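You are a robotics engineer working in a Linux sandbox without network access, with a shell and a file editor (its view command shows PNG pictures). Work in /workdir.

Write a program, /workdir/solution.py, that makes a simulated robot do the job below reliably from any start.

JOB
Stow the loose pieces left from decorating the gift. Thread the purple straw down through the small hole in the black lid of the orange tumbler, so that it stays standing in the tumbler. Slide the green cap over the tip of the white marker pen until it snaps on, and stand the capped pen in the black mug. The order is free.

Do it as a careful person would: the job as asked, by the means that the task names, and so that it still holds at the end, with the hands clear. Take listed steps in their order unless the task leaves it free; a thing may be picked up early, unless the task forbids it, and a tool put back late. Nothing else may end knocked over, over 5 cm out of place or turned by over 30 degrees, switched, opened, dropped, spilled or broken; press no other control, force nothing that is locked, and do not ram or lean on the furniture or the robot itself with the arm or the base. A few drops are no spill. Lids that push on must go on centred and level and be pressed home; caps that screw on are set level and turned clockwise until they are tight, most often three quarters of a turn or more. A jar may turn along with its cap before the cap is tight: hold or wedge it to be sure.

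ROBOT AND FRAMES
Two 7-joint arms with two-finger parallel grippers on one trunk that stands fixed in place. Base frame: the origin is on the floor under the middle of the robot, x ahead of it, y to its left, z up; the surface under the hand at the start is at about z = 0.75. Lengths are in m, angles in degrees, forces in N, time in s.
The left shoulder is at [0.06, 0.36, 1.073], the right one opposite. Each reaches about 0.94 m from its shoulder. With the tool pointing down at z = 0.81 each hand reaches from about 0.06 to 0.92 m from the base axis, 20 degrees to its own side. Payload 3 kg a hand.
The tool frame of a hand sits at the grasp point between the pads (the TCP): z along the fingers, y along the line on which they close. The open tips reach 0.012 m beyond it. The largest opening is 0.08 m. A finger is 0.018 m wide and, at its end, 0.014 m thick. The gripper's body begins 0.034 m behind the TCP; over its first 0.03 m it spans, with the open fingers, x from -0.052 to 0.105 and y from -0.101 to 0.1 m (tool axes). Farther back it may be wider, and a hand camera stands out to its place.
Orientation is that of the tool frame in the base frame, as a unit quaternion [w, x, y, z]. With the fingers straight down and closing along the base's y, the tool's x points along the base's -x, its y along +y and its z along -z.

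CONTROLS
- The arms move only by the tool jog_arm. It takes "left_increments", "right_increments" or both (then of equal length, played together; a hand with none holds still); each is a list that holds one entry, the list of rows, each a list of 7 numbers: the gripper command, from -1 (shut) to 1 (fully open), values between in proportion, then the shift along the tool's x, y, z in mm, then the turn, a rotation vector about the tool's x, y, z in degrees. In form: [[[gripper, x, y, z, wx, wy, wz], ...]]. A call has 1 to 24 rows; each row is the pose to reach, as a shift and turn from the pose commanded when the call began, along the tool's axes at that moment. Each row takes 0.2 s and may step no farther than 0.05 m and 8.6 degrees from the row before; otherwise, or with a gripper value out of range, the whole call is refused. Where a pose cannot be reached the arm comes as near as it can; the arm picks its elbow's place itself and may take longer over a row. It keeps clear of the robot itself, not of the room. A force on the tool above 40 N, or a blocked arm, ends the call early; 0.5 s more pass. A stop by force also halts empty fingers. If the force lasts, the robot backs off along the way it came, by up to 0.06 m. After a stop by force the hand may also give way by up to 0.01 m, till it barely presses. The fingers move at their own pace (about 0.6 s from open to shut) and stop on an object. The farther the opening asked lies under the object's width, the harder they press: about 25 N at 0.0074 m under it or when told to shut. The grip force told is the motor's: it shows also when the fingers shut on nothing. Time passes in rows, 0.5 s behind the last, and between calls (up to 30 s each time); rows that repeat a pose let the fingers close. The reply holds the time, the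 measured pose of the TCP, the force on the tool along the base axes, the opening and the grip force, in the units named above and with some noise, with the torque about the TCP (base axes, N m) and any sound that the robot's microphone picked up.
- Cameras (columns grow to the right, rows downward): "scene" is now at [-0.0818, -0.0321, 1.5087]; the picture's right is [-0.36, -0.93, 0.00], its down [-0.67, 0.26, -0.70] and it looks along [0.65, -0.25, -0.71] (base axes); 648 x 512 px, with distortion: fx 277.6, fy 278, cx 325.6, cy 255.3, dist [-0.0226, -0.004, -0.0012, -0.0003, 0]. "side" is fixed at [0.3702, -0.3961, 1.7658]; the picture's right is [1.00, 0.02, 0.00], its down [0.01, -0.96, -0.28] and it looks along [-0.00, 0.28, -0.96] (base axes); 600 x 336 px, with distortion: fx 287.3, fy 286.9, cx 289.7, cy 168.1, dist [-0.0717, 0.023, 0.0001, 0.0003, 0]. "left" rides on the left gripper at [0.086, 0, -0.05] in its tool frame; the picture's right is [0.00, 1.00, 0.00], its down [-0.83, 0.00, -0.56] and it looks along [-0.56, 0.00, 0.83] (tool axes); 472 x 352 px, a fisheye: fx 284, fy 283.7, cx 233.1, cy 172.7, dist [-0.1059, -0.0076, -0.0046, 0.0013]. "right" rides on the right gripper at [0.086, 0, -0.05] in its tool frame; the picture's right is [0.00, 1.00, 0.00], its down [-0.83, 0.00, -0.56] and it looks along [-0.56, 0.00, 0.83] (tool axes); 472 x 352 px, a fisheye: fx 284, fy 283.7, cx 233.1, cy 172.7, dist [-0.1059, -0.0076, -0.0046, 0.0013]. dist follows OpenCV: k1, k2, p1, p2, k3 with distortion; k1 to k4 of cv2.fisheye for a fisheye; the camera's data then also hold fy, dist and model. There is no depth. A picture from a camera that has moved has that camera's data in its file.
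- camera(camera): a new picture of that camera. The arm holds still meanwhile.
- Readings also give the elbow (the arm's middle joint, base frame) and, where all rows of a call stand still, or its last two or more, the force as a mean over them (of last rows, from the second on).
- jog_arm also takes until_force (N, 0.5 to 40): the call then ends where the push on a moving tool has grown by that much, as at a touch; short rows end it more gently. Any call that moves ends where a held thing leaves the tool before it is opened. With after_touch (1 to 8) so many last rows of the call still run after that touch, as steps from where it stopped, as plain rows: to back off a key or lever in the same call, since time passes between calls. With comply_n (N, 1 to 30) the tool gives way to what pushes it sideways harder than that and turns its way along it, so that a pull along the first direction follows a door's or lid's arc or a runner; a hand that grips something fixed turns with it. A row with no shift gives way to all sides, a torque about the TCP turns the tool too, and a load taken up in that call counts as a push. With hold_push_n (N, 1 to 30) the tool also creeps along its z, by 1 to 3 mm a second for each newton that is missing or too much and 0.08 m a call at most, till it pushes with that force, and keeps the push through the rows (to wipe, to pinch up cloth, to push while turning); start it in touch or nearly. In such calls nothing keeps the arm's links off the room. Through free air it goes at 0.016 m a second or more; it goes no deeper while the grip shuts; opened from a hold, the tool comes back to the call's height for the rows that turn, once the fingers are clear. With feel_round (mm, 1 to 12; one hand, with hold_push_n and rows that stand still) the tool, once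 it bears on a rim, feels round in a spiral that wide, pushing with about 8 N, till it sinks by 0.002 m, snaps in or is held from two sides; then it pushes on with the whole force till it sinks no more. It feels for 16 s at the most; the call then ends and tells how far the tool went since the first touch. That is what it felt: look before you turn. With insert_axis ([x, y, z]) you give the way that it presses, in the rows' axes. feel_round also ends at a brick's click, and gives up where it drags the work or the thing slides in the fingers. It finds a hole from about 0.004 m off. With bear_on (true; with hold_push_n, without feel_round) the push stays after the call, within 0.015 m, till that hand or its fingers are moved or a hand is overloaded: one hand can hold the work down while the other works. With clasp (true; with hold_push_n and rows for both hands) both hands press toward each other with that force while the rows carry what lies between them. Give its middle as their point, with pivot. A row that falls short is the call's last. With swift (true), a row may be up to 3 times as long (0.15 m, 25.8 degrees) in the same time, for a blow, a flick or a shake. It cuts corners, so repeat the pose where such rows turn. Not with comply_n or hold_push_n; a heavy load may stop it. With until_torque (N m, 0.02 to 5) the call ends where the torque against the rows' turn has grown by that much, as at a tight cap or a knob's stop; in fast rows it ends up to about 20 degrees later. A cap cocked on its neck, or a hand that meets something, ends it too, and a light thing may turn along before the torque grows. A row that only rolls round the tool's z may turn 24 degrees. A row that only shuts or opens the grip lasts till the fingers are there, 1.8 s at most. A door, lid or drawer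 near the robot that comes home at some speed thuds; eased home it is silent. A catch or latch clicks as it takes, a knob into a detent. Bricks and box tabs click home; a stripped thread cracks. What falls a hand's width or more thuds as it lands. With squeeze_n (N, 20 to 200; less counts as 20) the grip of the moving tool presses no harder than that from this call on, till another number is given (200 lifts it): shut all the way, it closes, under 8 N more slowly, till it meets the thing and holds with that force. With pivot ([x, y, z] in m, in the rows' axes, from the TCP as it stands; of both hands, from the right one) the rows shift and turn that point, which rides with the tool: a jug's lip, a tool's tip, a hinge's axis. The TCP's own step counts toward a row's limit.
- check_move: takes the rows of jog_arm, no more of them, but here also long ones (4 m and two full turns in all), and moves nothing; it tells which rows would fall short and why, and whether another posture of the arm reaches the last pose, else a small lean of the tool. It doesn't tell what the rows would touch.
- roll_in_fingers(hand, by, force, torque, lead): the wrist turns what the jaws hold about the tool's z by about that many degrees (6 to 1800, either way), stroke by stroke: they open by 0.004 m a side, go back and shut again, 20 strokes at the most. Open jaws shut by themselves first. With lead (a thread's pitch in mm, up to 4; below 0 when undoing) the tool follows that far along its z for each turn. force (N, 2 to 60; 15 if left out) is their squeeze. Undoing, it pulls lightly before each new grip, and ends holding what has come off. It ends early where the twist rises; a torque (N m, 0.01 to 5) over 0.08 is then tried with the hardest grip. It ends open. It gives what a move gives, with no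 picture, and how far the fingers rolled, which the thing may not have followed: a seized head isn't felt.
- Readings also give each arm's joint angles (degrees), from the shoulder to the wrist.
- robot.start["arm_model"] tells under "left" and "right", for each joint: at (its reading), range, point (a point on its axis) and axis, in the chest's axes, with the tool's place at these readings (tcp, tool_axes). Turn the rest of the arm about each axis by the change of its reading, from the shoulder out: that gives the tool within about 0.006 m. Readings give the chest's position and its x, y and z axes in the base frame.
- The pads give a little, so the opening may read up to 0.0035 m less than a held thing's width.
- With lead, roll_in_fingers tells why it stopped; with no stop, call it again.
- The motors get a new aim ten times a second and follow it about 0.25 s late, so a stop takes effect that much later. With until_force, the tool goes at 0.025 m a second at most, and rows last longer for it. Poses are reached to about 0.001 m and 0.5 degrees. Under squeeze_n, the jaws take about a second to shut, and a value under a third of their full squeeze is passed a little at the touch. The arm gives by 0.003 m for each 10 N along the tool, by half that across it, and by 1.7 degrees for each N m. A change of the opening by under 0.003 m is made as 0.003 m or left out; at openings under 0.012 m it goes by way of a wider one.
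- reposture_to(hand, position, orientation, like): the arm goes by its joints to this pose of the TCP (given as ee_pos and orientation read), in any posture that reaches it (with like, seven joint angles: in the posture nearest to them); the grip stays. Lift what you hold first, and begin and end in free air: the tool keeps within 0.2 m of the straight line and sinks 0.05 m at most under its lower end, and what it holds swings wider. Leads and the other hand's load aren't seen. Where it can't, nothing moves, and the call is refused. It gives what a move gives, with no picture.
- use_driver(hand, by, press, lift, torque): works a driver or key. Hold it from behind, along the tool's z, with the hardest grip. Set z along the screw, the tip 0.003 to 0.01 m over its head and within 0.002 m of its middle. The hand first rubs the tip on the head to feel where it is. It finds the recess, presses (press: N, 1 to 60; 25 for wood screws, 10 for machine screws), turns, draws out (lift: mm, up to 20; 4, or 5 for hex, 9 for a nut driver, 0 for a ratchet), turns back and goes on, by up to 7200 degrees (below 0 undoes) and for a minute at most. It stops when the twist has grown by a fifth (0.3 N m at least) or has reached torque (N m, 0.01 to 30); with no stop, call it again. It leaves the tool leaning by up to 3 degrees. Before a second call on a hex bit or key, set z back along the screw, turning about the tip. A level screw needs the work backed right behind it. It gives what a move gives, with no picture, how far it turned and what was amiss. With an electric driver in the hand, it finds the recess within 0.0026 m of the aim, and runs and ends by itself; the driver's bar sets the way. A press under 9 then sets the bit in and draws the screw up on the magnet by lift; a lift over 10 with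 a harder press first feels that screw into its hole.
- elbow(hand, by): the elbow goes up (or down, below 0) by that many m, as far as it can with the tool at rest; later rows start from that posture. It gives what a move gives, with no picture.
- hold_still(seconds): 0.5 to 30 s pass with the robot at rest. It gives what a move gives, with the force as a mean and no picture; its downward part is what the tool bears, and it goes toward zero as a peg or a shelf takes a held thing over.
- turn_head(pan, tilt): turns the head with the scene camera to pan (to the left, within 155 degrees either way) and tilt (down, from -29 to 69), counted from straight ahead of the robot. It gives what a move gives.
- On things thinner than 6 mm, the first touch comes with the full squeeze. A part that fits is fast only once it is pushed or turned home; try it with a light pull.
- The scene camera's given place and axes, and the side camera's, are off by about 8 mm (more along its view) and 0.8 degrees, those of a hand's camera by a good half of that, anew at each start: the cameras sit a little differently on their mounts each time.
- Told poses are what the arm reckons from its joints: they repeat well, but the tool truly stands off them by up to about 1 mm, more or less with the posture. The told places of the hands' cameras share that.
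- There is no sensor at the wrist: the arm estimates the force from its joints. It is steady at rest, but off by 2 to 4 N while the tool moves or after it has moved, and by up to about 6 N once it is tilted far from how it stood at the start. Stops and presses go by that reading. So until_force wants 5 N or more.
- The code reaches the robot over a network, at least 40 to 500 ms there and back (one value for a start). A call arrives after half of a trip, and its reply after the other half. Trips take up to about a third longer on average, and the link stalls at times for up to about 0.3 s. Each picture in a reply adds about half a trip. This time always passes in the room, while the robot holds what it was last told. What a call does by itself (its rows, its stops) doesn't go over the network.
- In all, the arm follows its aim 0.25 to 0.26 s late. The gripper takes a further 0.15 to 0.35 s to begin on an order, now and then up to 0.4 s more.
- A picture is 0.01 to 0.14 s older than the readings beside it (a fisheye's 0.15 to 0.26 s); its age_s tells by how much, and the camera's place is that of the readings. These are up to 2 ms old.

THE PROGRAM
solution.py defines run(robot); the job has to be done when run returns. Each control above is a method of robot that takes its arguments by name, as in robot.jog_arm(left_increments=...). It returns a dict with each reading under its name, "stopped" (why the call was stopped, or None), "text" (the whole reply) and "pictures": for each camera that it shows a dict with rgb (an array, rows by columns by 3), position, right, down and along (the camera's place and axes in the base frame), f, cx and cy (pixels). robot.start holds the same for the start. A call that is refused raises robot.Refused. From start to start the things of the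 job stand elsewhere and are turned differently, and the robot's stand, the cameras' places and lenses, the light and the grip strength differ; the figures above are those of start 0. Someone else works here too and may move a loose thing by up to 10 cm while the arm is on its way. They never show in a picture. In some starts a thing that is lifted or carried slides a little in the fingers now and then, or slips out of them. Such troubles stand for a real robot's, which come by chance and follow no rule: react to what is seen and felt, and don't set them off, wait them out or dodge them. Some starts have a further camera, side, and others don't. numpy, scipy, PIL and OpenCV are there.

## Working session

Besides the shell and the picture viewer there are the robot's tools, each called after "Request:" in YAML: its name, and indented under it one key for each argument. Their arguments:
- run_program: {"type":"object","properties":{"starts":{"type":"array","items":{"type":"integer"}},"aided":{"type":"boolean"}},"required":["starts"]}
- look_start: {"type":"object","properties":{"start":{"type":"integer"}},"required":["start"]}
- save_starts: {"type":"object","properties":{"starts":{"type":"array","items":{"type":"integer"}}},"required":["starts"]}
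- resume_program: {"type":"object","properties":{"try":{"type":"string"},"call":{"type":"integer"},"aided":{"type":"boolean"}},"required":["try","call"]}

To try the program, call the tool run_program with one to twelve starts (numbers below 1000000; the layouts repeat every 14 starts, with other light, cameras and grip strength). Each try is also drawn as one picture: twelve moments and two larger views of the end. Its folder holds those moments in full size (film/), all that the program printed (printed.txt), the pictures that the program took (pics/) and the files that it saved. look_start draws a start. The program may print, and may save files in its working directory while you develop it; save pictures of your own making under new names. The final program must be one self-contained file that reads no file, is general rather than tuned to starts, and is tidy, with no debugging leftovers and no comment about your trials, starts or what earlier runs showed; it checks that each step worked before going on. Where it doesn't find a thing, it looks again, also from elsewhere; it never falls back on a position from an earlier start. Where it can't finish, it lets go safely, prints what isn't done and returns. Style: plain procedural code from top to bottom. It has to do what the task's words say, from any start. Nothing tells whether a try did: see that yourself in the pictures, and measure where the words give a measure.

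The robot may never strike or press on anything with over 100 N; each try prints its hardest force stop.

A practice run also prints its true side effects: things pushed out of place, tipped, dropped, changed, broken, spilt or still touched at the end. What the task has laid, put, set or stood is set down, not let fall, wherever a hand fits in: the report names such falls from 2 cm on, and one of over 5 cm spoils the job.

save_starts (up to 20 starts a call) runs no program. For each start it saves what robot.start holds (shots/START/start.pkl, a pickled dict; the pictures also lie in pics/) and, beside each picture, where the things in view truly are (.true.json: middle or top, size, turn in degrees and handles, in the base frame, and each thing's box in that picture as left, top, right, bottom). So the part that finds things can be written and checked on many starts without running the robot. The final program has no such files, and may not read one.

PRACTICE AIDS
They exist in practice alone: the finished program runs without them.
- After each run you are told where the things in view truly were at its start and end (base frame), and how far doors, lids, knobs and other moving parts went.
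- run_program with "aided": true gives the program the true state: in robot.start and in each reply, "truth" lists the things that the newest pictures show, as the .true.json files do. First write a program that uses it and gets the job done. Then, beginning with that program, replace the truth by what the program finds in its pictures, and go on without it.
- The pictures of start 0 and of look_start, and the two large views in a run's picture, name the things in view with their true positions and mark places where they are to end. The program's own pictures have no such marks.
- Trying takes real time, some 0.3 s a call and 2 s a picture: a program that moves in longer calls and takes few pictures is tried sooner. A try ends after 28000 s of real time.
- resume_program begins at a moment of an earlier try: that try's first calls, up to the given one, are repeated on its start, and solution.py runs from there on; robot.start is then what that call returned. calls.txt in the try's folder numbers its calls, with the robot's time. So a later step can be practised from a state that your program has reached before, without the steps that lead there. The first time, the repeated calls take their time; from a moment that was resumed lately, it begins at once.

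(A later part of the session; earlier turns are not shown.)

```bash
cd /workdir && ls . src runs shots && cat src/10_head.py src/20_geometry.py src/30_motion.py src/dev.py
```

```text
.:
explore_base.py
mont.py
pics
runs
shots
showtruth.py
solution.py
src
start0
t1.py
t2.py
v

runs:
002_start0
003_start0
004_start0
005_start0
005_start2
006_start12
007_start3
007_start4
007_start5
007_start7

shots:
0
1
10
11
12
13
14
15
16
17
18
19
2
3
4
5
6
7
8
9

src:
10_head.py
20_geometry.py
30_motion.py
collect.py
dev.py
import cv2
import numpy as np
from scipy.ndimage import map_coordinates
from scipy.spatial.transform import Rotation

UP = np.array([0.0, 0.0, 1.0])
TABLE = 0.75
SHOULDER = {"left": np.array([0.06, 0.36, 1.073]), "right": np.array([0.06, -0.36, 1.073])}
CAMERA_PLACE = np.array([0.086, 0.0, -0.051])
CAMERA_ELEVATION = 55.7

state = {}


# ---------------------------------------------------------------- geometry

def unit(vector):
    vector = np.asarray(vector, float)
    return vector / np.maximum(np.linalg.norm(vector, axis=-1, keepdims=True), 1e-12)


def heading(degrees):
    """The level unit vector that points this many degrees to the left of straight ahead."""
    angle = np.radians(degrees)
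    return np.stack([np.cos(angle), np.sin(angle), np.zeros_like(angle)], axis=-1)


def bearing(vector):
    return float(np.degrees(np.arctan2(vector[1], vector[0])))


def angle_between(a, b):
    return float(np.degrees(np.arccos(np.clip(unit(a) @ unit(b), -1, 1))))


def across(vector, axis):
    """The part of the vector that is square to the axis."""
    return vector - (vector @ axis) * axis


def turn_matrix(rotation_vector):
    return Rotation.from_rotvec(rotation_vector).as_matrix()


def turn_onto(a, b):
    """The shortest rotation that takes direction a to direction b."""
    return turn_matrix(unit(np.cross(a, b)) * np.radians(angle_between(a, b)))


def frame_of(z, x):
    """Tool axes as columns, with the fingers along z and the camera's side toward x."""
    z = unit(z)
    x = unit(across(np.asarray(x, float), z))
    return np.column_stack([x, np.cross(z, x), z])


def down_frame(yaw, pitch=0.0):
    """Fingers down, the camera's side toward yaw and raised by pitch."""
    lean = np.radians(pitch)
    return frame_of(heading(yaw) * np.sin(lean) - UP * np.cos(lean), heading(yaw))


def viewing_pose(target, eye):
    """The tool pose that puts the hand's camera at eye, aimed at target."""
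    view = target - eye
    elevation = np.degrees(np.arctan2(-view[2], np.hypot(view[0], view[1])))
    frame = down_frame(bearing(-view), elevation - CAMERA_ELEVATION)
    return eye - frame @ CAMERA_PLACE, frame


# ------------------------------------------------------------------ motion

def tool_pose(hand):
    reading = state["reading"]
    w, x, y, z = reading[hand + "_orientation"]
    return np.array(reading[hand + "_ee_pos"], float), Rotation.from_quat([x, y, z, w]).as_matrix()


def finger_gap(hand):
    return state["reading"][hand + "_finger_gap"]


def wrist_yaw(hand, position, frame, joint=None):
    """Splits a frame into a lean and a yaw, the yaw counted the way that the last joint can turn."""
    lean = turn_onto(-UP, frame[:, 2])
    side = 1 if hand == "left" else -1
    arm = bearing(position - SHOULDER[hand])
    if joint is None:
        middle = 180 + side * (max(side * arm, -30) - 45)
    else:
        middle = 180 + arm + side * joint
    yaw = middle + (bearing(lean.T @ frame[:, 0]) - middle + 180) % 360 - 180
    return Rotation.from_matrix(lean).as_rotvec(), yaw


def path_between(hand, start, goal, step, joint=None):
    """Poses along the straight line from start to goal, close enough together for single rows."""
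    lean_0, yaw_0 = wrist_yaw(hand, *start, joint)
    lean_1, yaw_1 = wrist_yaw(hand, *goal)
    turn = np.hypot(np.degrees(np.linalg.norm(lean_1 - lean_0)), yaw_1 - yaw_0)
    if turn > 180 and angle_between(start[1][:, 0], goal[1][:, 0]) < 25 and np.linalg.norm(lean_1 - lean_0) < 0.4:
        yaw_1 = yaw_0 + (yaw_1 - yaw_0 + 180) % 360 - 180
        turn = np.hypot(np.degrees(np.linalg.norm(lean_1 - lean_0)), yaw_1 - yaw_0)
    count = int(np.ceil(max(np.linalg.norm(goal[0] - start[0]) / step, turn / 7.5, 1)))
    return [(start[0] + share * (goal[0] - start[0]),
             turn_matrix(lean_0 + share * (lean_1 - lean_0)) @ down_frame(yaw_0 + share * (yaw_1 - yaw_0)))
            for share in np.arange(1, count + 1) / count]


def rows_for(hand, poses):
    position, frame = state["aim"][hand]
    return [[float(value) for value in (state["grip"][hand], *(1000 * frame.T @ (p - position)),
                                        *Rotation.from_matrix(frame.T @ f).as_rotvec(degrees=True))]
            for p, f in poses]


def jog(robot, hand, poses, **options):
    """One call of jog_arm. Keeps track of the commanded pose and returns why the call stopped, if it did."""
    reply = robot.jog_arm(**{hand + "_increments": [rows_for(hand, poses)]}, **options)
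    state["reading"] = reply
    reached = tool_pose(hand)
    slant = np.degrees(Rotation.from_matrix(reached[1].T @ poses[-1][1]).magnitude())
    on_course = np.linalg.norm(reached[0] - poses[-1][0]) < 0.003 and slant < 1.5
    state["aim"][hand] = poses[-1] if on_course and not reply["stopped"] else reached
    return reply["stopped"]


def last_joint(hand):
    return state["reading"][hand + "_joint angles"][6]


def glide(robot, hand, position, frame=None, step=0.04, **options):
    """Moves the TCP in a straight line and lets it settle. Returns why it stopped, if it did."""
    start = state["aim"][hand]
    goal = (np.asarray(position, float), start[1] if frame is None else frame)
    poses = path_between(hand, start, goal, step, last_joint(hand)) + [goal]
    for first in range(0, len(poses), 24):
        stopped = jog(robot, hand, poses[first:first + 24], **options)
        if stopped:
            return stopped
    return None


def set_gap(robot, hand, gap):
    """Opens the fingers to this width; 0 shuts them on whatever lies between."""
    state["grip"][hand] = gap / 0.04 - 1
    jog(robot, hand, [state["aim"][hand]] * 3)


# ---- dev only
import pickle as _pk, time as _t, builtins as _b
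_log=open('log.txt','w')
def dprint(*a):
    _b.print(*a,file=_log,flush=True)
class _Proxy:
    def __init__(s,r):
        s.r=r; s.start=r.start; s.Refused=r.Refused; s.calls=[('start',{},r.start)]; s.n=0
    def __getattr__(s,name):
        f=getattr(s.r,name)
        def g(**kw):
            r=f(**kw)
            s.calls.append((name,kw,r))
            if name!='check_move': s.n+=1
            if name=='jog_arm':
                h='left' if 'left_increments' in kw else 'right'
                extra={k:str(v)[:60] for k,v in r.items() if not k.startswith(('left_','right_','chest','head','text','pictures','truth','clock','stopped in')) and 'joints allow' not in k and v is not None}
                dprint(f"  #{s.n} {r['clock']}",h[0],len(kw[h+'_increments'][0]),r[h+'_ee_pos'],'F',r[h+'_wrist_force'],'gap',r[h+'_finger_gap'],np.round(r[h+'_joint angles']).astype(int),{k:v for k,v in kw.items() if 'incr' not in k} or '',extra or '')
            elif name=='camera':
                dprint(f'  #{s.n} camera',kw['camera'],'idx',len(s.calls)-1,[(t['name'][-4:],t['centre'],t['yaw'],t['tilt']) for t in r.get('truth',[]) if t['name'] in('marker pen','marker cap','straw')] or '')
            elif name=='check_move':
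                dprint('  check',r['text'][:150])
            return r
        return g
_run=run
def run(robot):
    np.set_printoptions(precision=4,suppress=True,linewidth=200)
    globals()['print']=lambda *a:(dprint(*a),_b.print(*a))
    p=_Proxy(robot)
    try: _run(p)
    finally: _pk.dump(p.calls,open('calls.pkl','wb'))
```

```bash
cd /workdir && cat src/collect.py mont.py
```

```text
def tr(r,n):
    return [t for t in r['truth'] if t['name']==n and 'centre' in t][0]
def snap(robot,c,name):
    r=robot.camera(camera=c); r['tag']=name
    for t in r['truth']:
        if 'centre' in t or t['name']=='mug': state['T'][t['name']+('' if 'centre' in t else '_top')]=t
    return r
def at(n): t=state['T'][n]; return np.array(t.get('centre',t.get('top')))
def hover(robot,h,t):
    glide(robot,h,*viewing_pose(t,np.array([min(t[0]-0.05,0.40),t[1],1.06])))
def run(robot):
    state.update(reading=robot.start,grip={'left':1.,'right':1.},aim={},T={})
    for h in('left','right'): state['aim'][h]=tool_pose(h)
    park={'left':(np.array([0.34,0.40,0.97]),down_frame(180,33)),'right':(np.array([0.34,-0.40,0.97]),down_frame(180,33))}
    for h in('left','right'):
        glide(robot,h,*park[h]); snap(robot,h,'cal0'+h); set_gap(robot,h,0.03); snap(robot,h,'cal1'+h); set_gap(robot,h,0.08)
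    state['reading']=robot.turn_head(pan=0,tilt=56)
    snap(robot,'scene','scene')
    hover(robot,'left',at('mug_top')+[0,0,.08]); snap(robot,'left','hovermug')
    hover(robot,'left',at('marker cap')); snap(robot,'left','hovercap')
    c=at('marker cap')
    glide(robot,'left',[c[0],c[1],0.86],down_frame(110)); snap(robot,'left','precap2')
    set_gap(robot,'left',0.04)
    glide(robot,'left',[c[0],c[1],0.84],down_frame(180)); snap(robot,'left','precap')
    c=at('marker cap')
    glide(robot,'left',[c[0],c[1],0.787],step=0.015); set_gap(robot,'left',0)
    glide(robot,'left',[c[0],c[1],0.95]); snap(robot,'left','heldcap')
    glide(robot,'left',[0.40,0.45,0.97])
    p=at('marker pen')
    hover(robot,'right',p); snap(robot,'right','hoverpen')
    p=at('marker pen'); g=p+[0,-0.021,0]
    set_gap(robot,'right',0.035)
    glide(robot,'right',[g[0],g[1],0.97],down_frame(90))
    glide(robot,'right',[g[0],g[1],0.85]); snap(robot,'right','prepen')
    p=at('marker pen'); g=p+[0,-0.021,0]
    glide(robot,'right',[g[0],g[1],0.77]); glide(robot,'right',[g[0],g[1],0.757],step=0.002,until_force=7)
    set_gap(robot,'right',0)
    glide(robot,'right',[g[0],g[1],0.87]); snap(robot,'right','heldpen')
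    a=unit([0,1,1]); RP=frame_of([0,1,-1],a); RC=frame_of(-a,[-1,0,0])
    t=at('tumbler lid'); p=np.array([t[0]-0.02,t[1]+0.2,0.95])
    glide(robot,'right',p,RP)
    base=p+RP[:,2]*0.004
    glide(robot,'left',base+a*0.18,RC); glide(robot,'left',base+a*0.127,RC)
    snap(robot,'right','mate0r'); snap(robot,'left','mate0l')
    glide(robot,'left',base+a*0.112,RC,step=0.004,until_force=7)
    snap(robot,'right','mate1r'); snap(robot,'left','mate1l')
    glide(robot,'left',base+a*0.085,RC,step=0.002,until_force=8)
    snap(robot,'right','mate2r'); snap(robot,'left','mate2l')
    glide(robot,'left',tool_pose('left')[0]-a*0.008,RC,step=0.001,until_force=22)
    snap(robot,'right','mate3r'); snap(robot,'left','mate3l')
    set_gap(robot,'right',0.04)
    glide(robot,'right',p-RP[:,2]*0.06)
    glide(robot,'right',*park['right'])
    m=at('mug_top')
    glide(robot,'left',[m[0]-0.08,m[1],1.0],down_frame(180)); snap(robot,'left','premug')
    m=at('mug_top')
    glide(robot,'left',[m[0],m[1],0.99]); snap(robot,'left','overmug')
    glide(robot,'left',[m[0],m[1],0.90]);glide(robot,'left',[m[0],m[1],0.87],step=0.003,until_force=7)
    set_gap(robot,'left',0.07)
    glide(robot,'left',[m[0],m[1],0.97]); snap(robot,'left','donemug')
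    glide(robot,'left',*park['left'])
    c=at('straw'); hover(robot,'right',c); snap(robot,'right','hoverstraw')
    c=at('straw'); d=heading(state['T']['straw']['yaw'])
    def cost(d):
        g=c+d*.09; return 5*max(0,0.33-np.hypot(*(g-SHOULDER['right'])[:2]))+5*max(0,0.2-np.hypot(*(g-t)[:2]))+0.1*d[0]
    d=min(d,-d,key=cost); g=c+d*0.09; R=down_frame(bearing(d),-7)
    set_gap(robot,'right',0.03)
    glide(robot,'right',[g[0],g[1],0.97],R); glide(robot,'right',[g[0],g[1],0.85]); snap(robot,'right','prestraw')
    c=at('straw'); g=c+d*0.09
    glide(robot,'right',[g[0],g[1],0.77]); glide(robot,'right',[g[0],g[1],0.757],step=0.002,until_force=7)
    off=tool_pose('right')[0][2]-0.754
    set_gap(robot,'right',0)
    glide(robot,'right',[g[0],g[1],0.87]); snap(robot,'right','heldstraw')
    hole=at('tumbler lid')+[0,0,0.007]
    RI=down_frame(90,83)
    glide(robot,'right',[0.45,hole[1]-0.28,1.05],down_frame(90,0))
    glide(robot,'right',[hole[0],hole[1]-0.15,1.16],RI)
    top=hole+UP*0.22-heading(90)*off
    glide(robot,'right',top)
    for az in (130,70):
        glide(robot,'left',*viewing_pose(hole+UP*.02,hole+UP*0.18+heading(az)*0.21)); snap(robot,'left',f'ins{az}')
    glide(robot,'right',top-UP*0.03,step=0.004,until_force=7); snap(robot,'left','ins2')
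    glide(robot,'right',top-UP*0.2,step=0.005,until_force=7); snap(robot,'left','ins3')
    set_gap(robot,'right',0.03)
    glide(robot,'right',tool_pose('right')[0]+[0,-0.06,0.02]); snap(robot,'left','ins4')
    glide(robot,'right',*park['right']); snap(robot,'scene','end')
import sys,pickle,cv2,numpy as np
# usage: mont.py cols scale run:tag|idx,...  
cols=int(sys.argv[1]); sc=float(sys.argv[2]); ims=[]
for a in sys.argv[3:]:
    d,names=a.split(':'); 
    for n in names.split(','):
        if n.startswith('f') and n[1:].isdigit():
            import glob; im=cv2.imread(sorted(glob.glob(f'runs/{d}/film/*'))[int(n[1:])])
        elif n.startswith('p') and n[1:].isdigit():
            import glob; im=cv2.imread(glob.glob(f'runs/{d}/pics/{int(n[1:]):03d}_*.png')[0])
        else:
            C=pickle.load(open(f'runs/{d}/calls.pkl','rb'))
            r=C[int(n)][2] if n.isdigit() else [c[2] for c in C if c[2].get('tag')==n][0]
            im=list(r['pictures'].values())[0]['rgb'][:,:,::-1]
        im=cv2.resize(im,(int(472*sc),int(352*sc)),interpolation=cv2.INTER_CUBIC).copy()
        cv2.putText(im,d[-4:]+' '+n,(5,15),0,0.5,(255,255,255),1); ims.append(im)
while len(ims)%cols: ims.append(np.zeros_like(ims[0]))
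cv2.imwrite('v/m.png',np.vstack([np.hstack(ims[i:i+cols]) for i in range(0,len(ims),cols)]))
```

```bash
cd /workdir && python3 mont.py 4 1.0 007_start3:cal0left,cal1left,scene,hovermug,hovercap,precap2,precap,heldcap,hoverpen,prepen,heldpen,mate0r,mate0l,mate1r,mate1l,mate3r && cp v/m.png v/m1.png && python3 mont.py 4 1.0 007_start3:mate3l,premug,overmug,donemug,hoverstraw,prestraw,heldstraw,ins130,ins70,ins2,ins3,ins4 && cp v/m.png v/m2.png
```

```text
(no output)
```

View /workdir/v/m1.png

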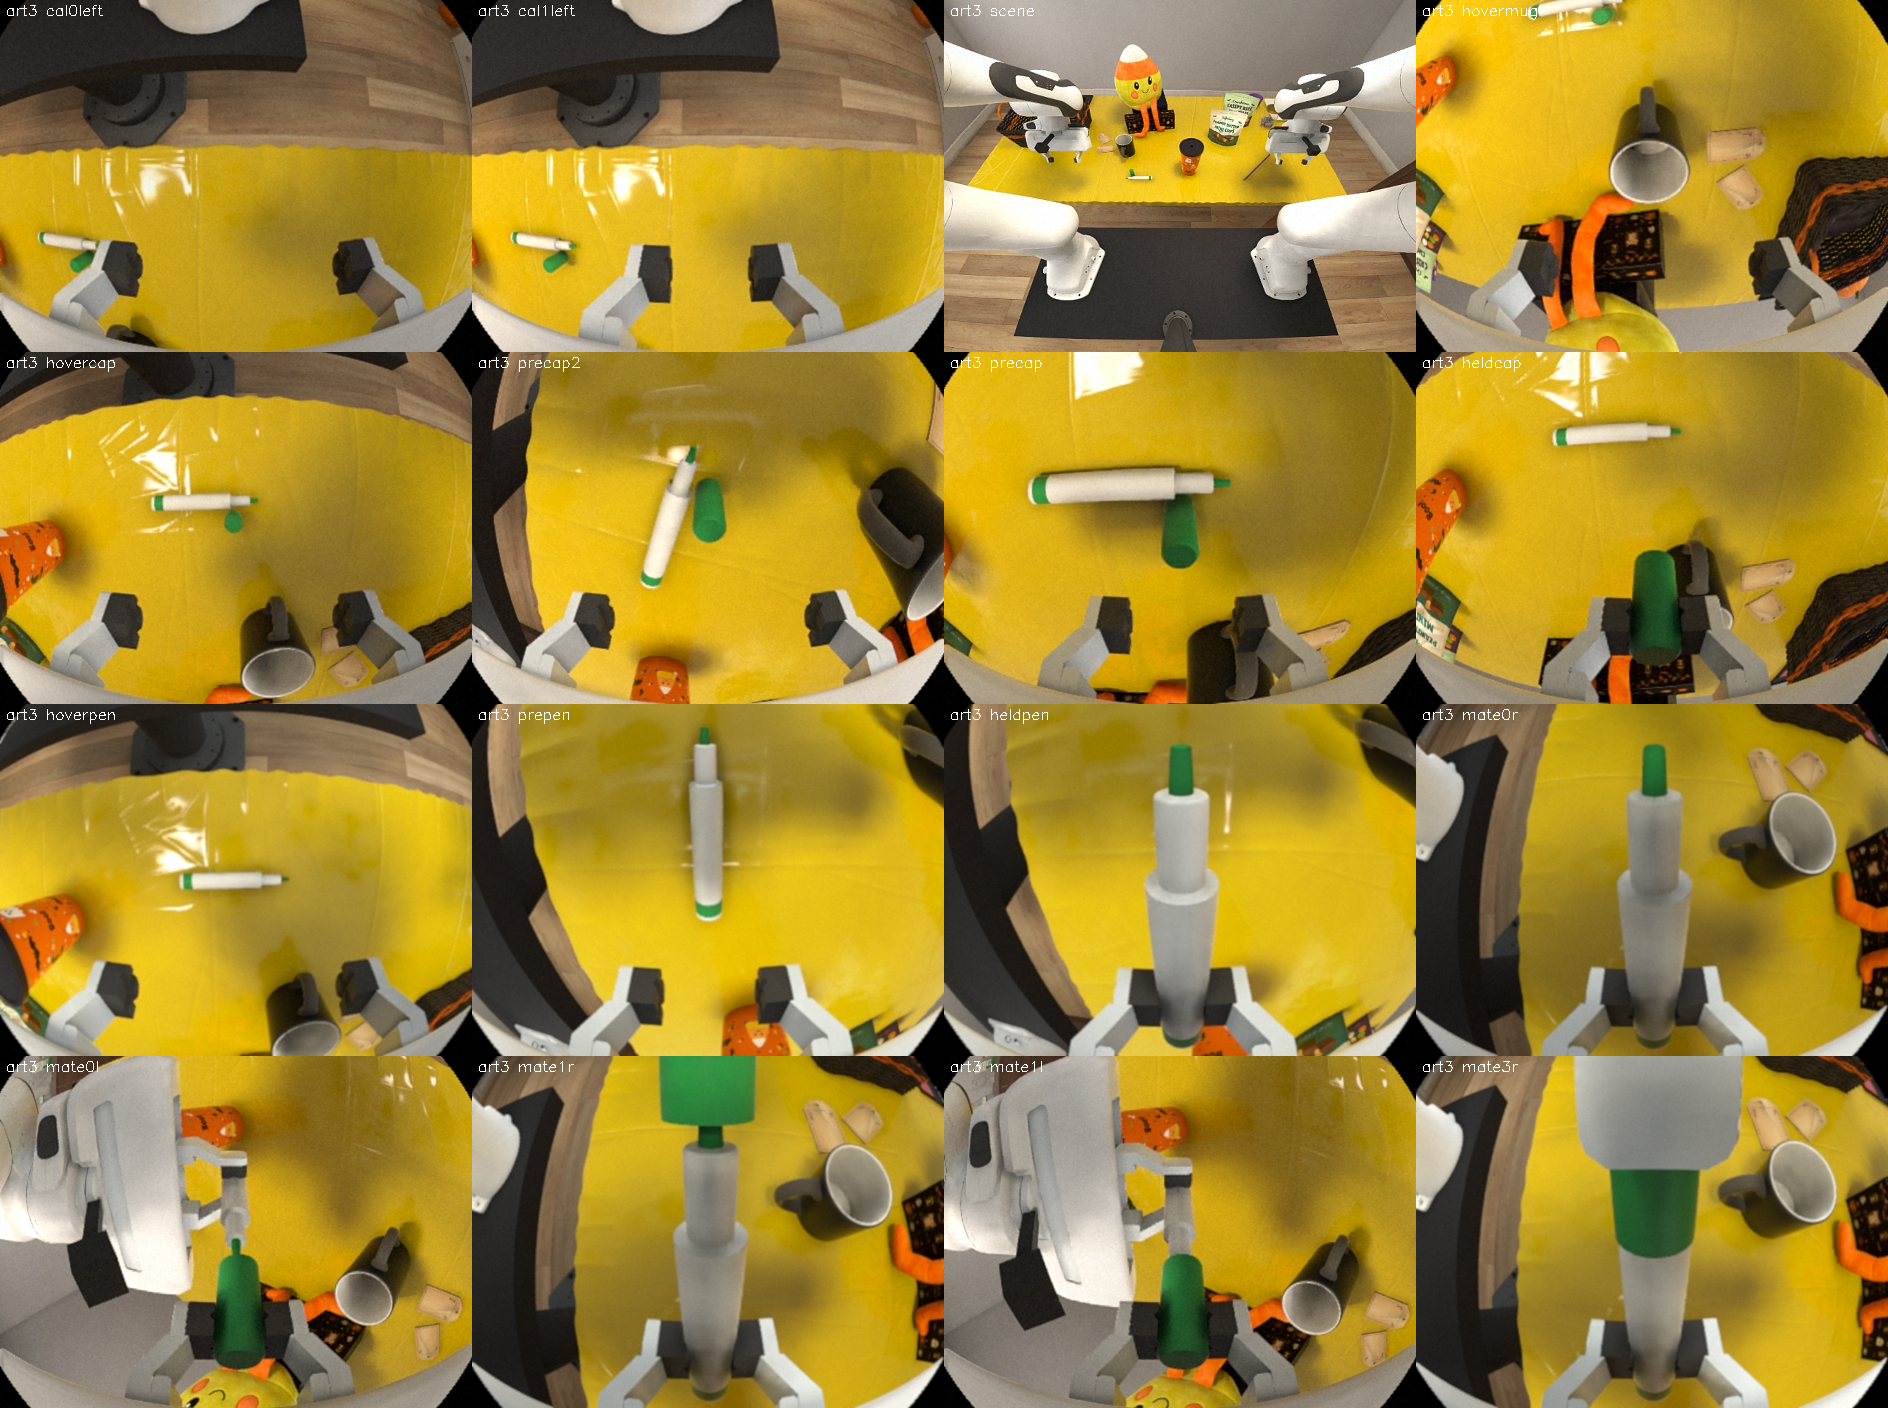

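View /workdir/v/m2.png

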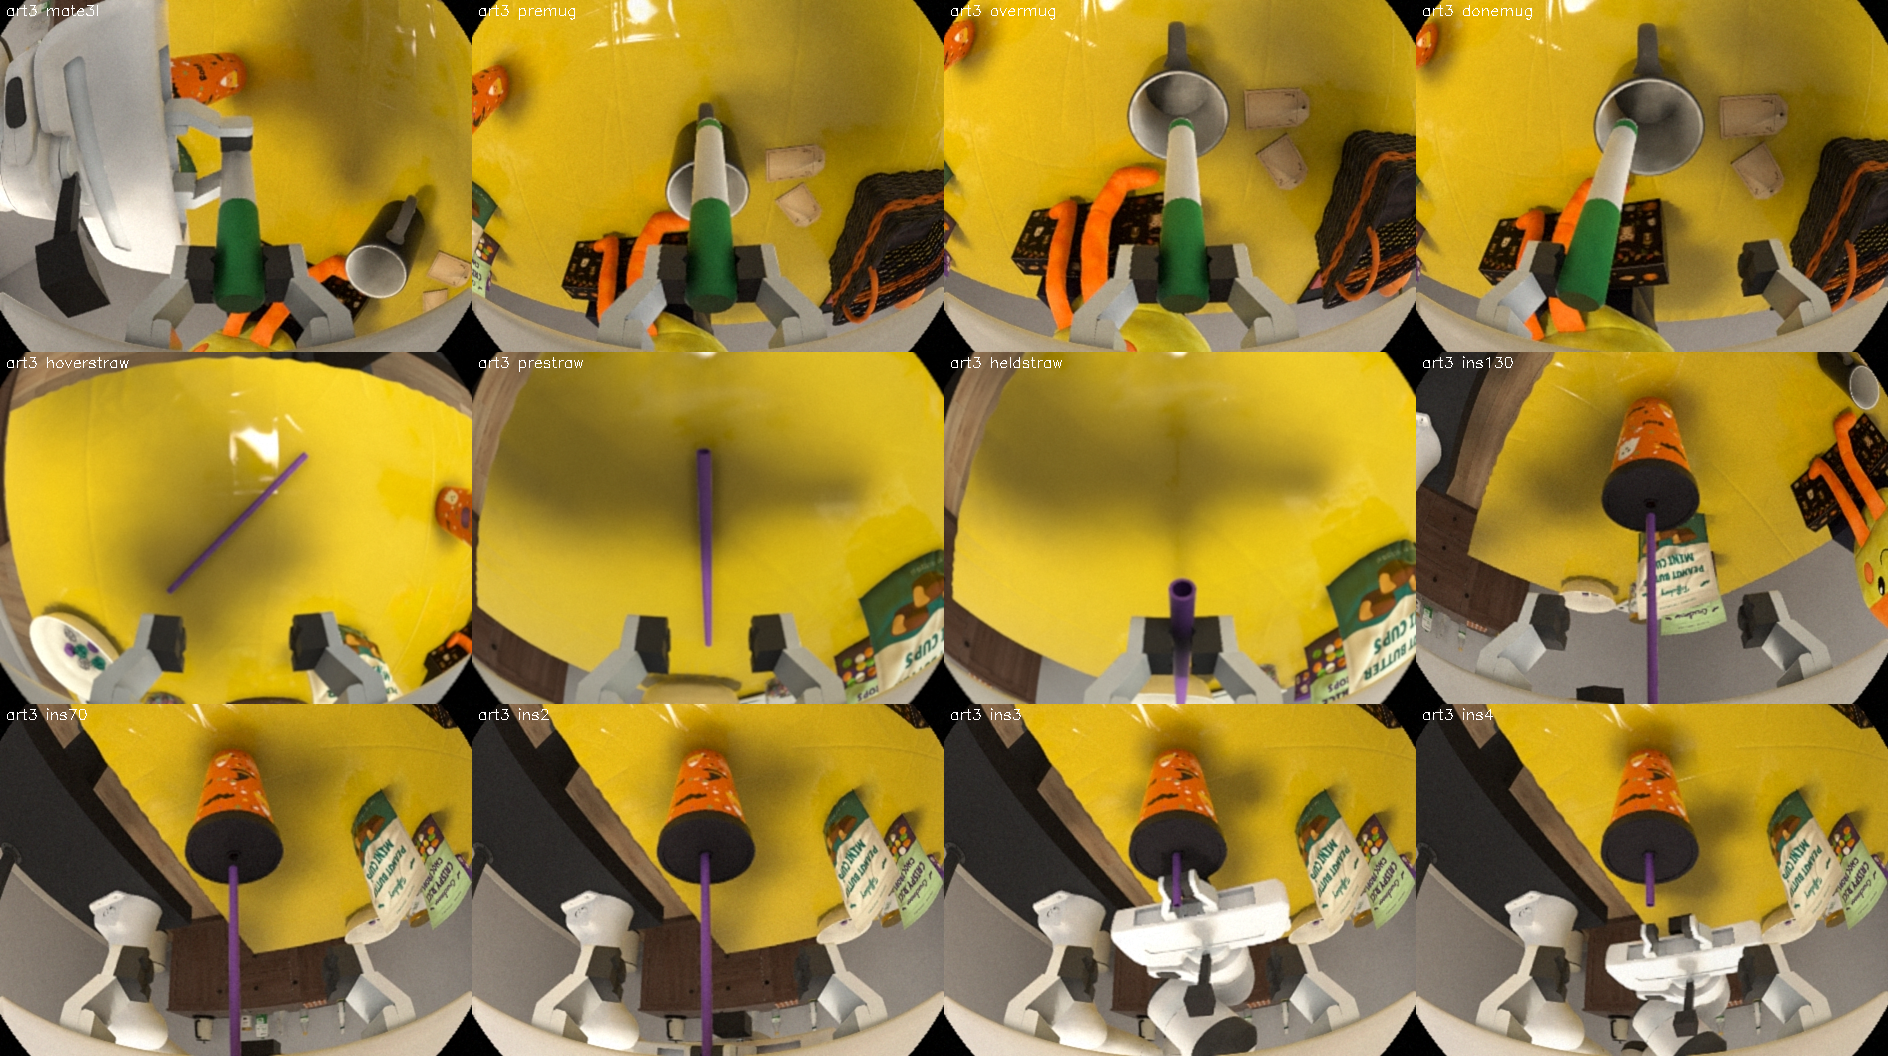

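```bash
cd /workdir && cat > t3.py <<'E'
import pickle,numpy as np
C=pickle.load(open('runs/007_start3/calls.pkl','rb'))
for n,kw,r in C:
    if r.get('tag') in('hovercap','mate1l','ins70'):
        p=list(r['pictures'].values())[0]
        print(r['tag'],{k:v for k,v in p.items() if k!='rgb'})
        for t in r['truth']: print('  ',t)
E
python3 t3.py | cut -c1-420
cat > crop.py <<'E'
import sys,pickle,cv2,numpy as np
# crop.py cols scale gamma run:tag:x0,y0,w,h ...
cols=int(sys.argv[1]); sc=float(sys.argv[2]); g=float(sys.argv[3]); ims=[]
for a in sys.argv[4:]:
    d,n,b=a.split(':'); x,y,w,h=map(int,b.split(','))
    C=pickle.load(open(f'runs/{d}/calls.pkl','rb'))
    r=C[int(n)][2] if n.isdigit() else [c[2] for c in C if c[2].get('tag')==n][0]
    im=list(r['pictures'].values())[0]['rgb'][y:y+h,x:x+w,::-1]
    im=(255*(im/255)**g).astype('uint8')
    ims.append(cv2.resize(im,None,fx=sc,fy=sc,interpolation=cv2.INTER_CUBIC))
while len(ims)%cols: ims.append(np.zeros_like(ims[0]))
cv2.imwrite('v/m.png',np.vstack([np.hstack(ims[i:i+cols]) for i in range(0,len(ims),cols)]))
E
python3 crop.py 3 4 0.6 007_start3:ins70:165,85,140,110 007_start4:ins130:165,85,140,110 007_start7:ins70:165,85,140,110 007_start3:cal0left:40,230,140,110 007_start4:cal1right:100,230,140,110 007_start7:cal1left:240,230,140,110
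```

```text
hovercap {'position': array([0.3659, 0.21  , 1.0603]), 'right': array([0.0039, 1.    , 0.0041]), 'down': array([ 0.9843, -0.0046,  0.1761]), 'along': array([ 0.1761,  0.0034, -0.9843]), 'f': 284.0, 'cx': 233.1, 'cy': 172.7, 'fy': 283.7, 'dist': array([-0.1059, -0.0076, -0.0046,  0.0013]), 'model': 'fisheye', 'age_s': 0.23}
   {'name': 'straw', 'centre': [0.477, -0.378, 0.754], 'size': [0.23, 0.008, 0.008], 'yaw': 135.0, 'tilt': 0, 'foot_top_z': [0.75, 0.758]}
   {'name': 'straw hole', 'top': [0.45, -0.05, 0.754], 'size': [0.011, 0.011], 'yaw': -100.0}
   {'name': 'marker pen', 'centre': [0.399, 0.179, 0.758], 'size': [0.017, 0.016, 0.118], 'yaw': 1.0, 'tilt': 90, 'foot_top_z': [0.748, 0.769]}
   {'name': 'marker cap', 'centre': [0.417, 0.21, 0.773], 'size': [0.018, 0.017, 0.047], 'yaw': -90.0, 'tilt': 0, 'foot_top_z': [0.75, 0.797]}
   {'name': 'mug', 'centre': [0.549, 0.255, 0.797], 'size': [0.116, 0.078, 0.095], 'yaw': -179.0, 'tilt': 0, 'foot_top_z': [0.75, 0.845], 'handles': [[0.496, 0.254, 0.805]]}
   {'name': 'tumbler lid', 'centre': [0.45, -0.05, 0.92], 'size': [0.1, 0.097, 0.014], 'yaw': -90.0, 'tilt': 0, 'foot_top_z': [0.913, 0.927]}
   {'name': 'halloween tumbler', 'centre': [0.45, -0.05, 0.836], 'size': [0.092, 0.09, 0.172], 'yaw': -90.0, 'tilt': 0, 'foot_top_z': [0.75, 0.922]}
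   {'name': 'wooden gift tag', 'centre': [0.59, 0.375, 0.752], 'size': [0.084, 0.05, 0.004], 'yaw': -82.0, 'tilt': 0, 'foot_top_z': [0.75, 0.754]}
   {'name': 'black bath bomb box', 'centre': [0.748, 0.152, 0.804], 'size': [0.252, 0.036, 0.108], 'yaw': -79.0, 'tilt': 0, 'foot_top_z': [0.75, 0.857]}
   {'name': 'wooden gift tag', 'centre': [0.67, 0.4, 0.752], 'size': [0.084, 0.05, 0.004], 'yaw': -140.0, 'tilt': 0, 'foot_top_z': [0.75, 0.754]}
   {'name': 'pouch of peanut butter cups', 'centre': [0.655, -0.225, 0.847], 'size': [0.165, 0.073, 0.195], 'yaw': -112.0, 'tilt': 0, 'foot_top_z': [0.75, 0.945]}
   {'name': 'candy corn plush toy', 'centre': [0.753, 0.192, 0.894], 'corners': [[0.903, 0.137, 0.973], [0.813, 0.296, 1.014], [0.663, 0.228, 0.773], [0.815, 0.091, 0.974]], 'top_z': 1.15}
   {'name': 'wrapped peanut butter cup', 'centre': [0.664, -0.596, 0.762], 'size': [0.026, 0.026, 0.015], 'yaw': 70.0, 'tilt': 0, 'foot_top_z': [0.755, 0.769]}
   {'name': 'navy box lid', 'centre': [0.856, 0.166, 0.862], 'size': [0.181, 0.165, 0.047], 'yaw': -78.0, 'tilt': 0, 'foot_top_z': [0.838, 0.885]}
mate1l {'position': array([0.3437, 0.2688, 1.0635]), 'right': array([ 0.0042,  0.7069, -0.7073]), 'down': array([0.8287, 0.3935, 0.3981]), 'along': array([ 0.5596, -0.5878, -0.5842]), 'f': 284.0, 'cx': 233.1, 'cy': 172.7, 'fy': 283.7, 'dist': array([-0.1059, -0.0076, -0.0046,  0.0013]), 'model': 'fisheye', 'age_s': 0.235}
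   {'name': 'straw', 'centre': [0.477, -0.378, 0.754], 'size': [0.23, 0.008, 0.008], 'yaw': 135.0, 'tilt': 0, 'foot_top_z': [0.75, 0.758]}
   {'name': 'straw hole', 'top': [0.45, -0.05, 0.754], 'size': [0.011, 0.011], 'yaw': -100.0}
   {'name': 'marker pen', 'centre': [0.43, 0.168, 0.962], 'size': [0.017, 0.016, 0.118], 'yaw': -50.0, 'tilt': 45, 'foot_top_z': [0.913, 1.012]}
   {'name': 'marker cap', 'centre': [0.43, 0.224, 1.017], 'size': [0.018, 0.017, 0.047], 'yaw': -90.0, 'tilt': 44, 'foot_top_z': [0.994, 1.04]}
   {'name': 'tumbler lid', 'centre': [0.45, -0.05, 0.92], 'size': [0.1, 0.097, 0.014], 'yaw': -90.0, 'tilt': 0, 'foot_top_z': [0.913, 0.927]}
   {'name': 'mug', 'centre': [0.549, 0.255, 0.797], 'size': [0.116, 0.078, 0.095], 'yaw': -179.0, 'tilt': 0, 'foot_top_z': [0.75, 0.845], 'handles': [[0.496, 0.254, 0.805]]}
   {'name': 'halloween tumbler', 'centre': [0.45, -0.05, 0.836], 'size': [0.092, 0.09, 0.172], 'yaw': -90.0, 'tilt': 0, 'foot_top_z': [0.75, 0.922]}
   {'name': 'wooden gift tag', 'centre': [0.59, 0.375, 0.752], 'size': [0.084, 0.05, 0.004], 'yaw': -82.0, 'tilt': 0, 'foot_top_z': [0.75, 0.754]}
   {'name': 'black bath bomb box', 'centre': [0.748, 0.152, 0.804], 'size': [0.252, 0.036, 0.108], 'yaw': -79.0, 'tilt': 0, 'foot_top_z': [0.75, 0.857]}
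   {'name': 'bath bomb box flap', 'centre': [0.773, 0.028, 0.803], 'handles': [[0.789, 0.031, 0.802]], 'moves': 'turns', 'axis': [0.0, 0.0, -1.0], 'pivot': [0.755, 0.024, 0.75], 'now': 0.0, 'shut_open': [0.0, 150.0]}
   {'name': 'candy corn plush toy', 'centre': [0.753, 0.192, 0.894], 'corners': [[0.903, 0.137, 0.973], [0.813, 0.296, 1.014], [0.663, 0.228, 0.773], [0.815, 0.091, 0.974]], 'top_z': 1.15}
   {'name': 'wooden gift tag', 'centre': [0.67, 0.4, 0.752], 'size': [0.084, 0.05, 0.004], 'yaw': -140.0, 'tilt': 0, 'foot_top_z': [0.75, 0.754]}
   {'name': 'navy box lid', 'centre': [0.856, 0.166, 0.862], 'size': [0.181, 0.165, 0.047], 'yaw': -78.0, 'tilt': 0, 'foot_top_z': [0.838, 0.885]}
ins70 {'position': array([0.5205, 0.1483, 1.1072]), 'right': array([ 0.9395, -0.3423,  0.0076]), 'down': array([-0.2133, -0.5676,  0.7952]), 'along': array([-0.2679, -0.7488, -0.6063]), 'f': 284.0, 'cx': 233.1, 'cy': 172.7, 'fy': 283.7, 'dist': array([-0.1059, -0.0076, -0.0046,  0.0013]), 'model': 'fisheye', 'age_s': 0.22}
   {'name': 'straw', 'centre': [0.449, -0.049, 1.057], 'size': [0.23, 0.008, 0.008], 'yaw': 117.0, 'tilt': 90, 'foot_top_z': [0.942, 1.172]}
   {'name': 'marker pen', 'centre': [0.389, 0.251, 0.758], 'size': [0.017, 0.016, 0.118], 'yaw': -101.0, 'tilt': 90, 'foot_top_z': [0.749, 0.768]}
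   {'name': 'tumbler lid', 'centre': [0.45, -0.05, 0.92], 'size': [0.1, 0.097, 0.014], 'yaw': -90.0, 'tilt': 0, 'foot_top_z': [0.913, 0.927]}
   {'name': 'halloween tumbler', 'centre': [0.45, -0.05, 0.836], 'size': [0.092, 0.09, 0.172], 'yaw': -90.0, 'tilt': 0, 'foot_top_z': [0.75, 0.922]}
   {'name': 'mug', 'centre': [0.549, 0.255, 0.797], 'size': [0.116, 0.078, 0.095], 'yaw': -179.0, 'tilt': 0, 'foot_top_z': [0.75, 0.845], 'handles': [[0.496, 0.254, 0.805]]}
   {'name': 'candy corn plush toy', 'centre': [0.753, 0.192, 0.894], 'corners': [[0.903, 0.137, 0.973], [0.813, 0.296, 1.014], [0.663, 0.228, 0.773], [0.815, 0.091, 0.974]], 'top_z': 1.15}
   {'name': 'black bath bomb box', 'centre': [0.748, 0.152, 0.804], 'size': [0.252, 0.036, 0.108], 'yaw': -79.0, 'tilt': 0, 'foot_top_z': [0.75, 0.857]}
   {'name': 'bath bomb box flap', 'centre': [0.773, 0.028, 0.803], 'handles': [[0.789, 0.031, 0.802]], 'moves': 'turns', 'axis': [0.0, 0.0, -1.0], 'pivot': [0.755, 0.024, 0.75], 'now': 0.0, 'shut_open': [0.0, 150.0]}
   {'name': 'marker cap', 'centre': [0.338, 0.261, 0.759], 'size': [0.018, 0.017, 0.047], 'yaw': -101.0, 'tilt': 90, 'foot_top_z': [0.746, 0.771]}
   {'name': 'pouch of peanut butter cups', 'centre': [0.655, -0.225, 0.847], 'size': [0.165, 0.073, 0.195], 'yaw': -112.0, 'tilt': 0, 'foot_top_z': [0.75, 0.945]}
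   {'name': 'navy box lid', 'centre': [0.856, 0.166, 0.862], 'size': [0.181, 0.165, 0.047], 'yaw': -78.0, 'tilt': 0, 'foot_top_z': [0.838, 0.885]}
```

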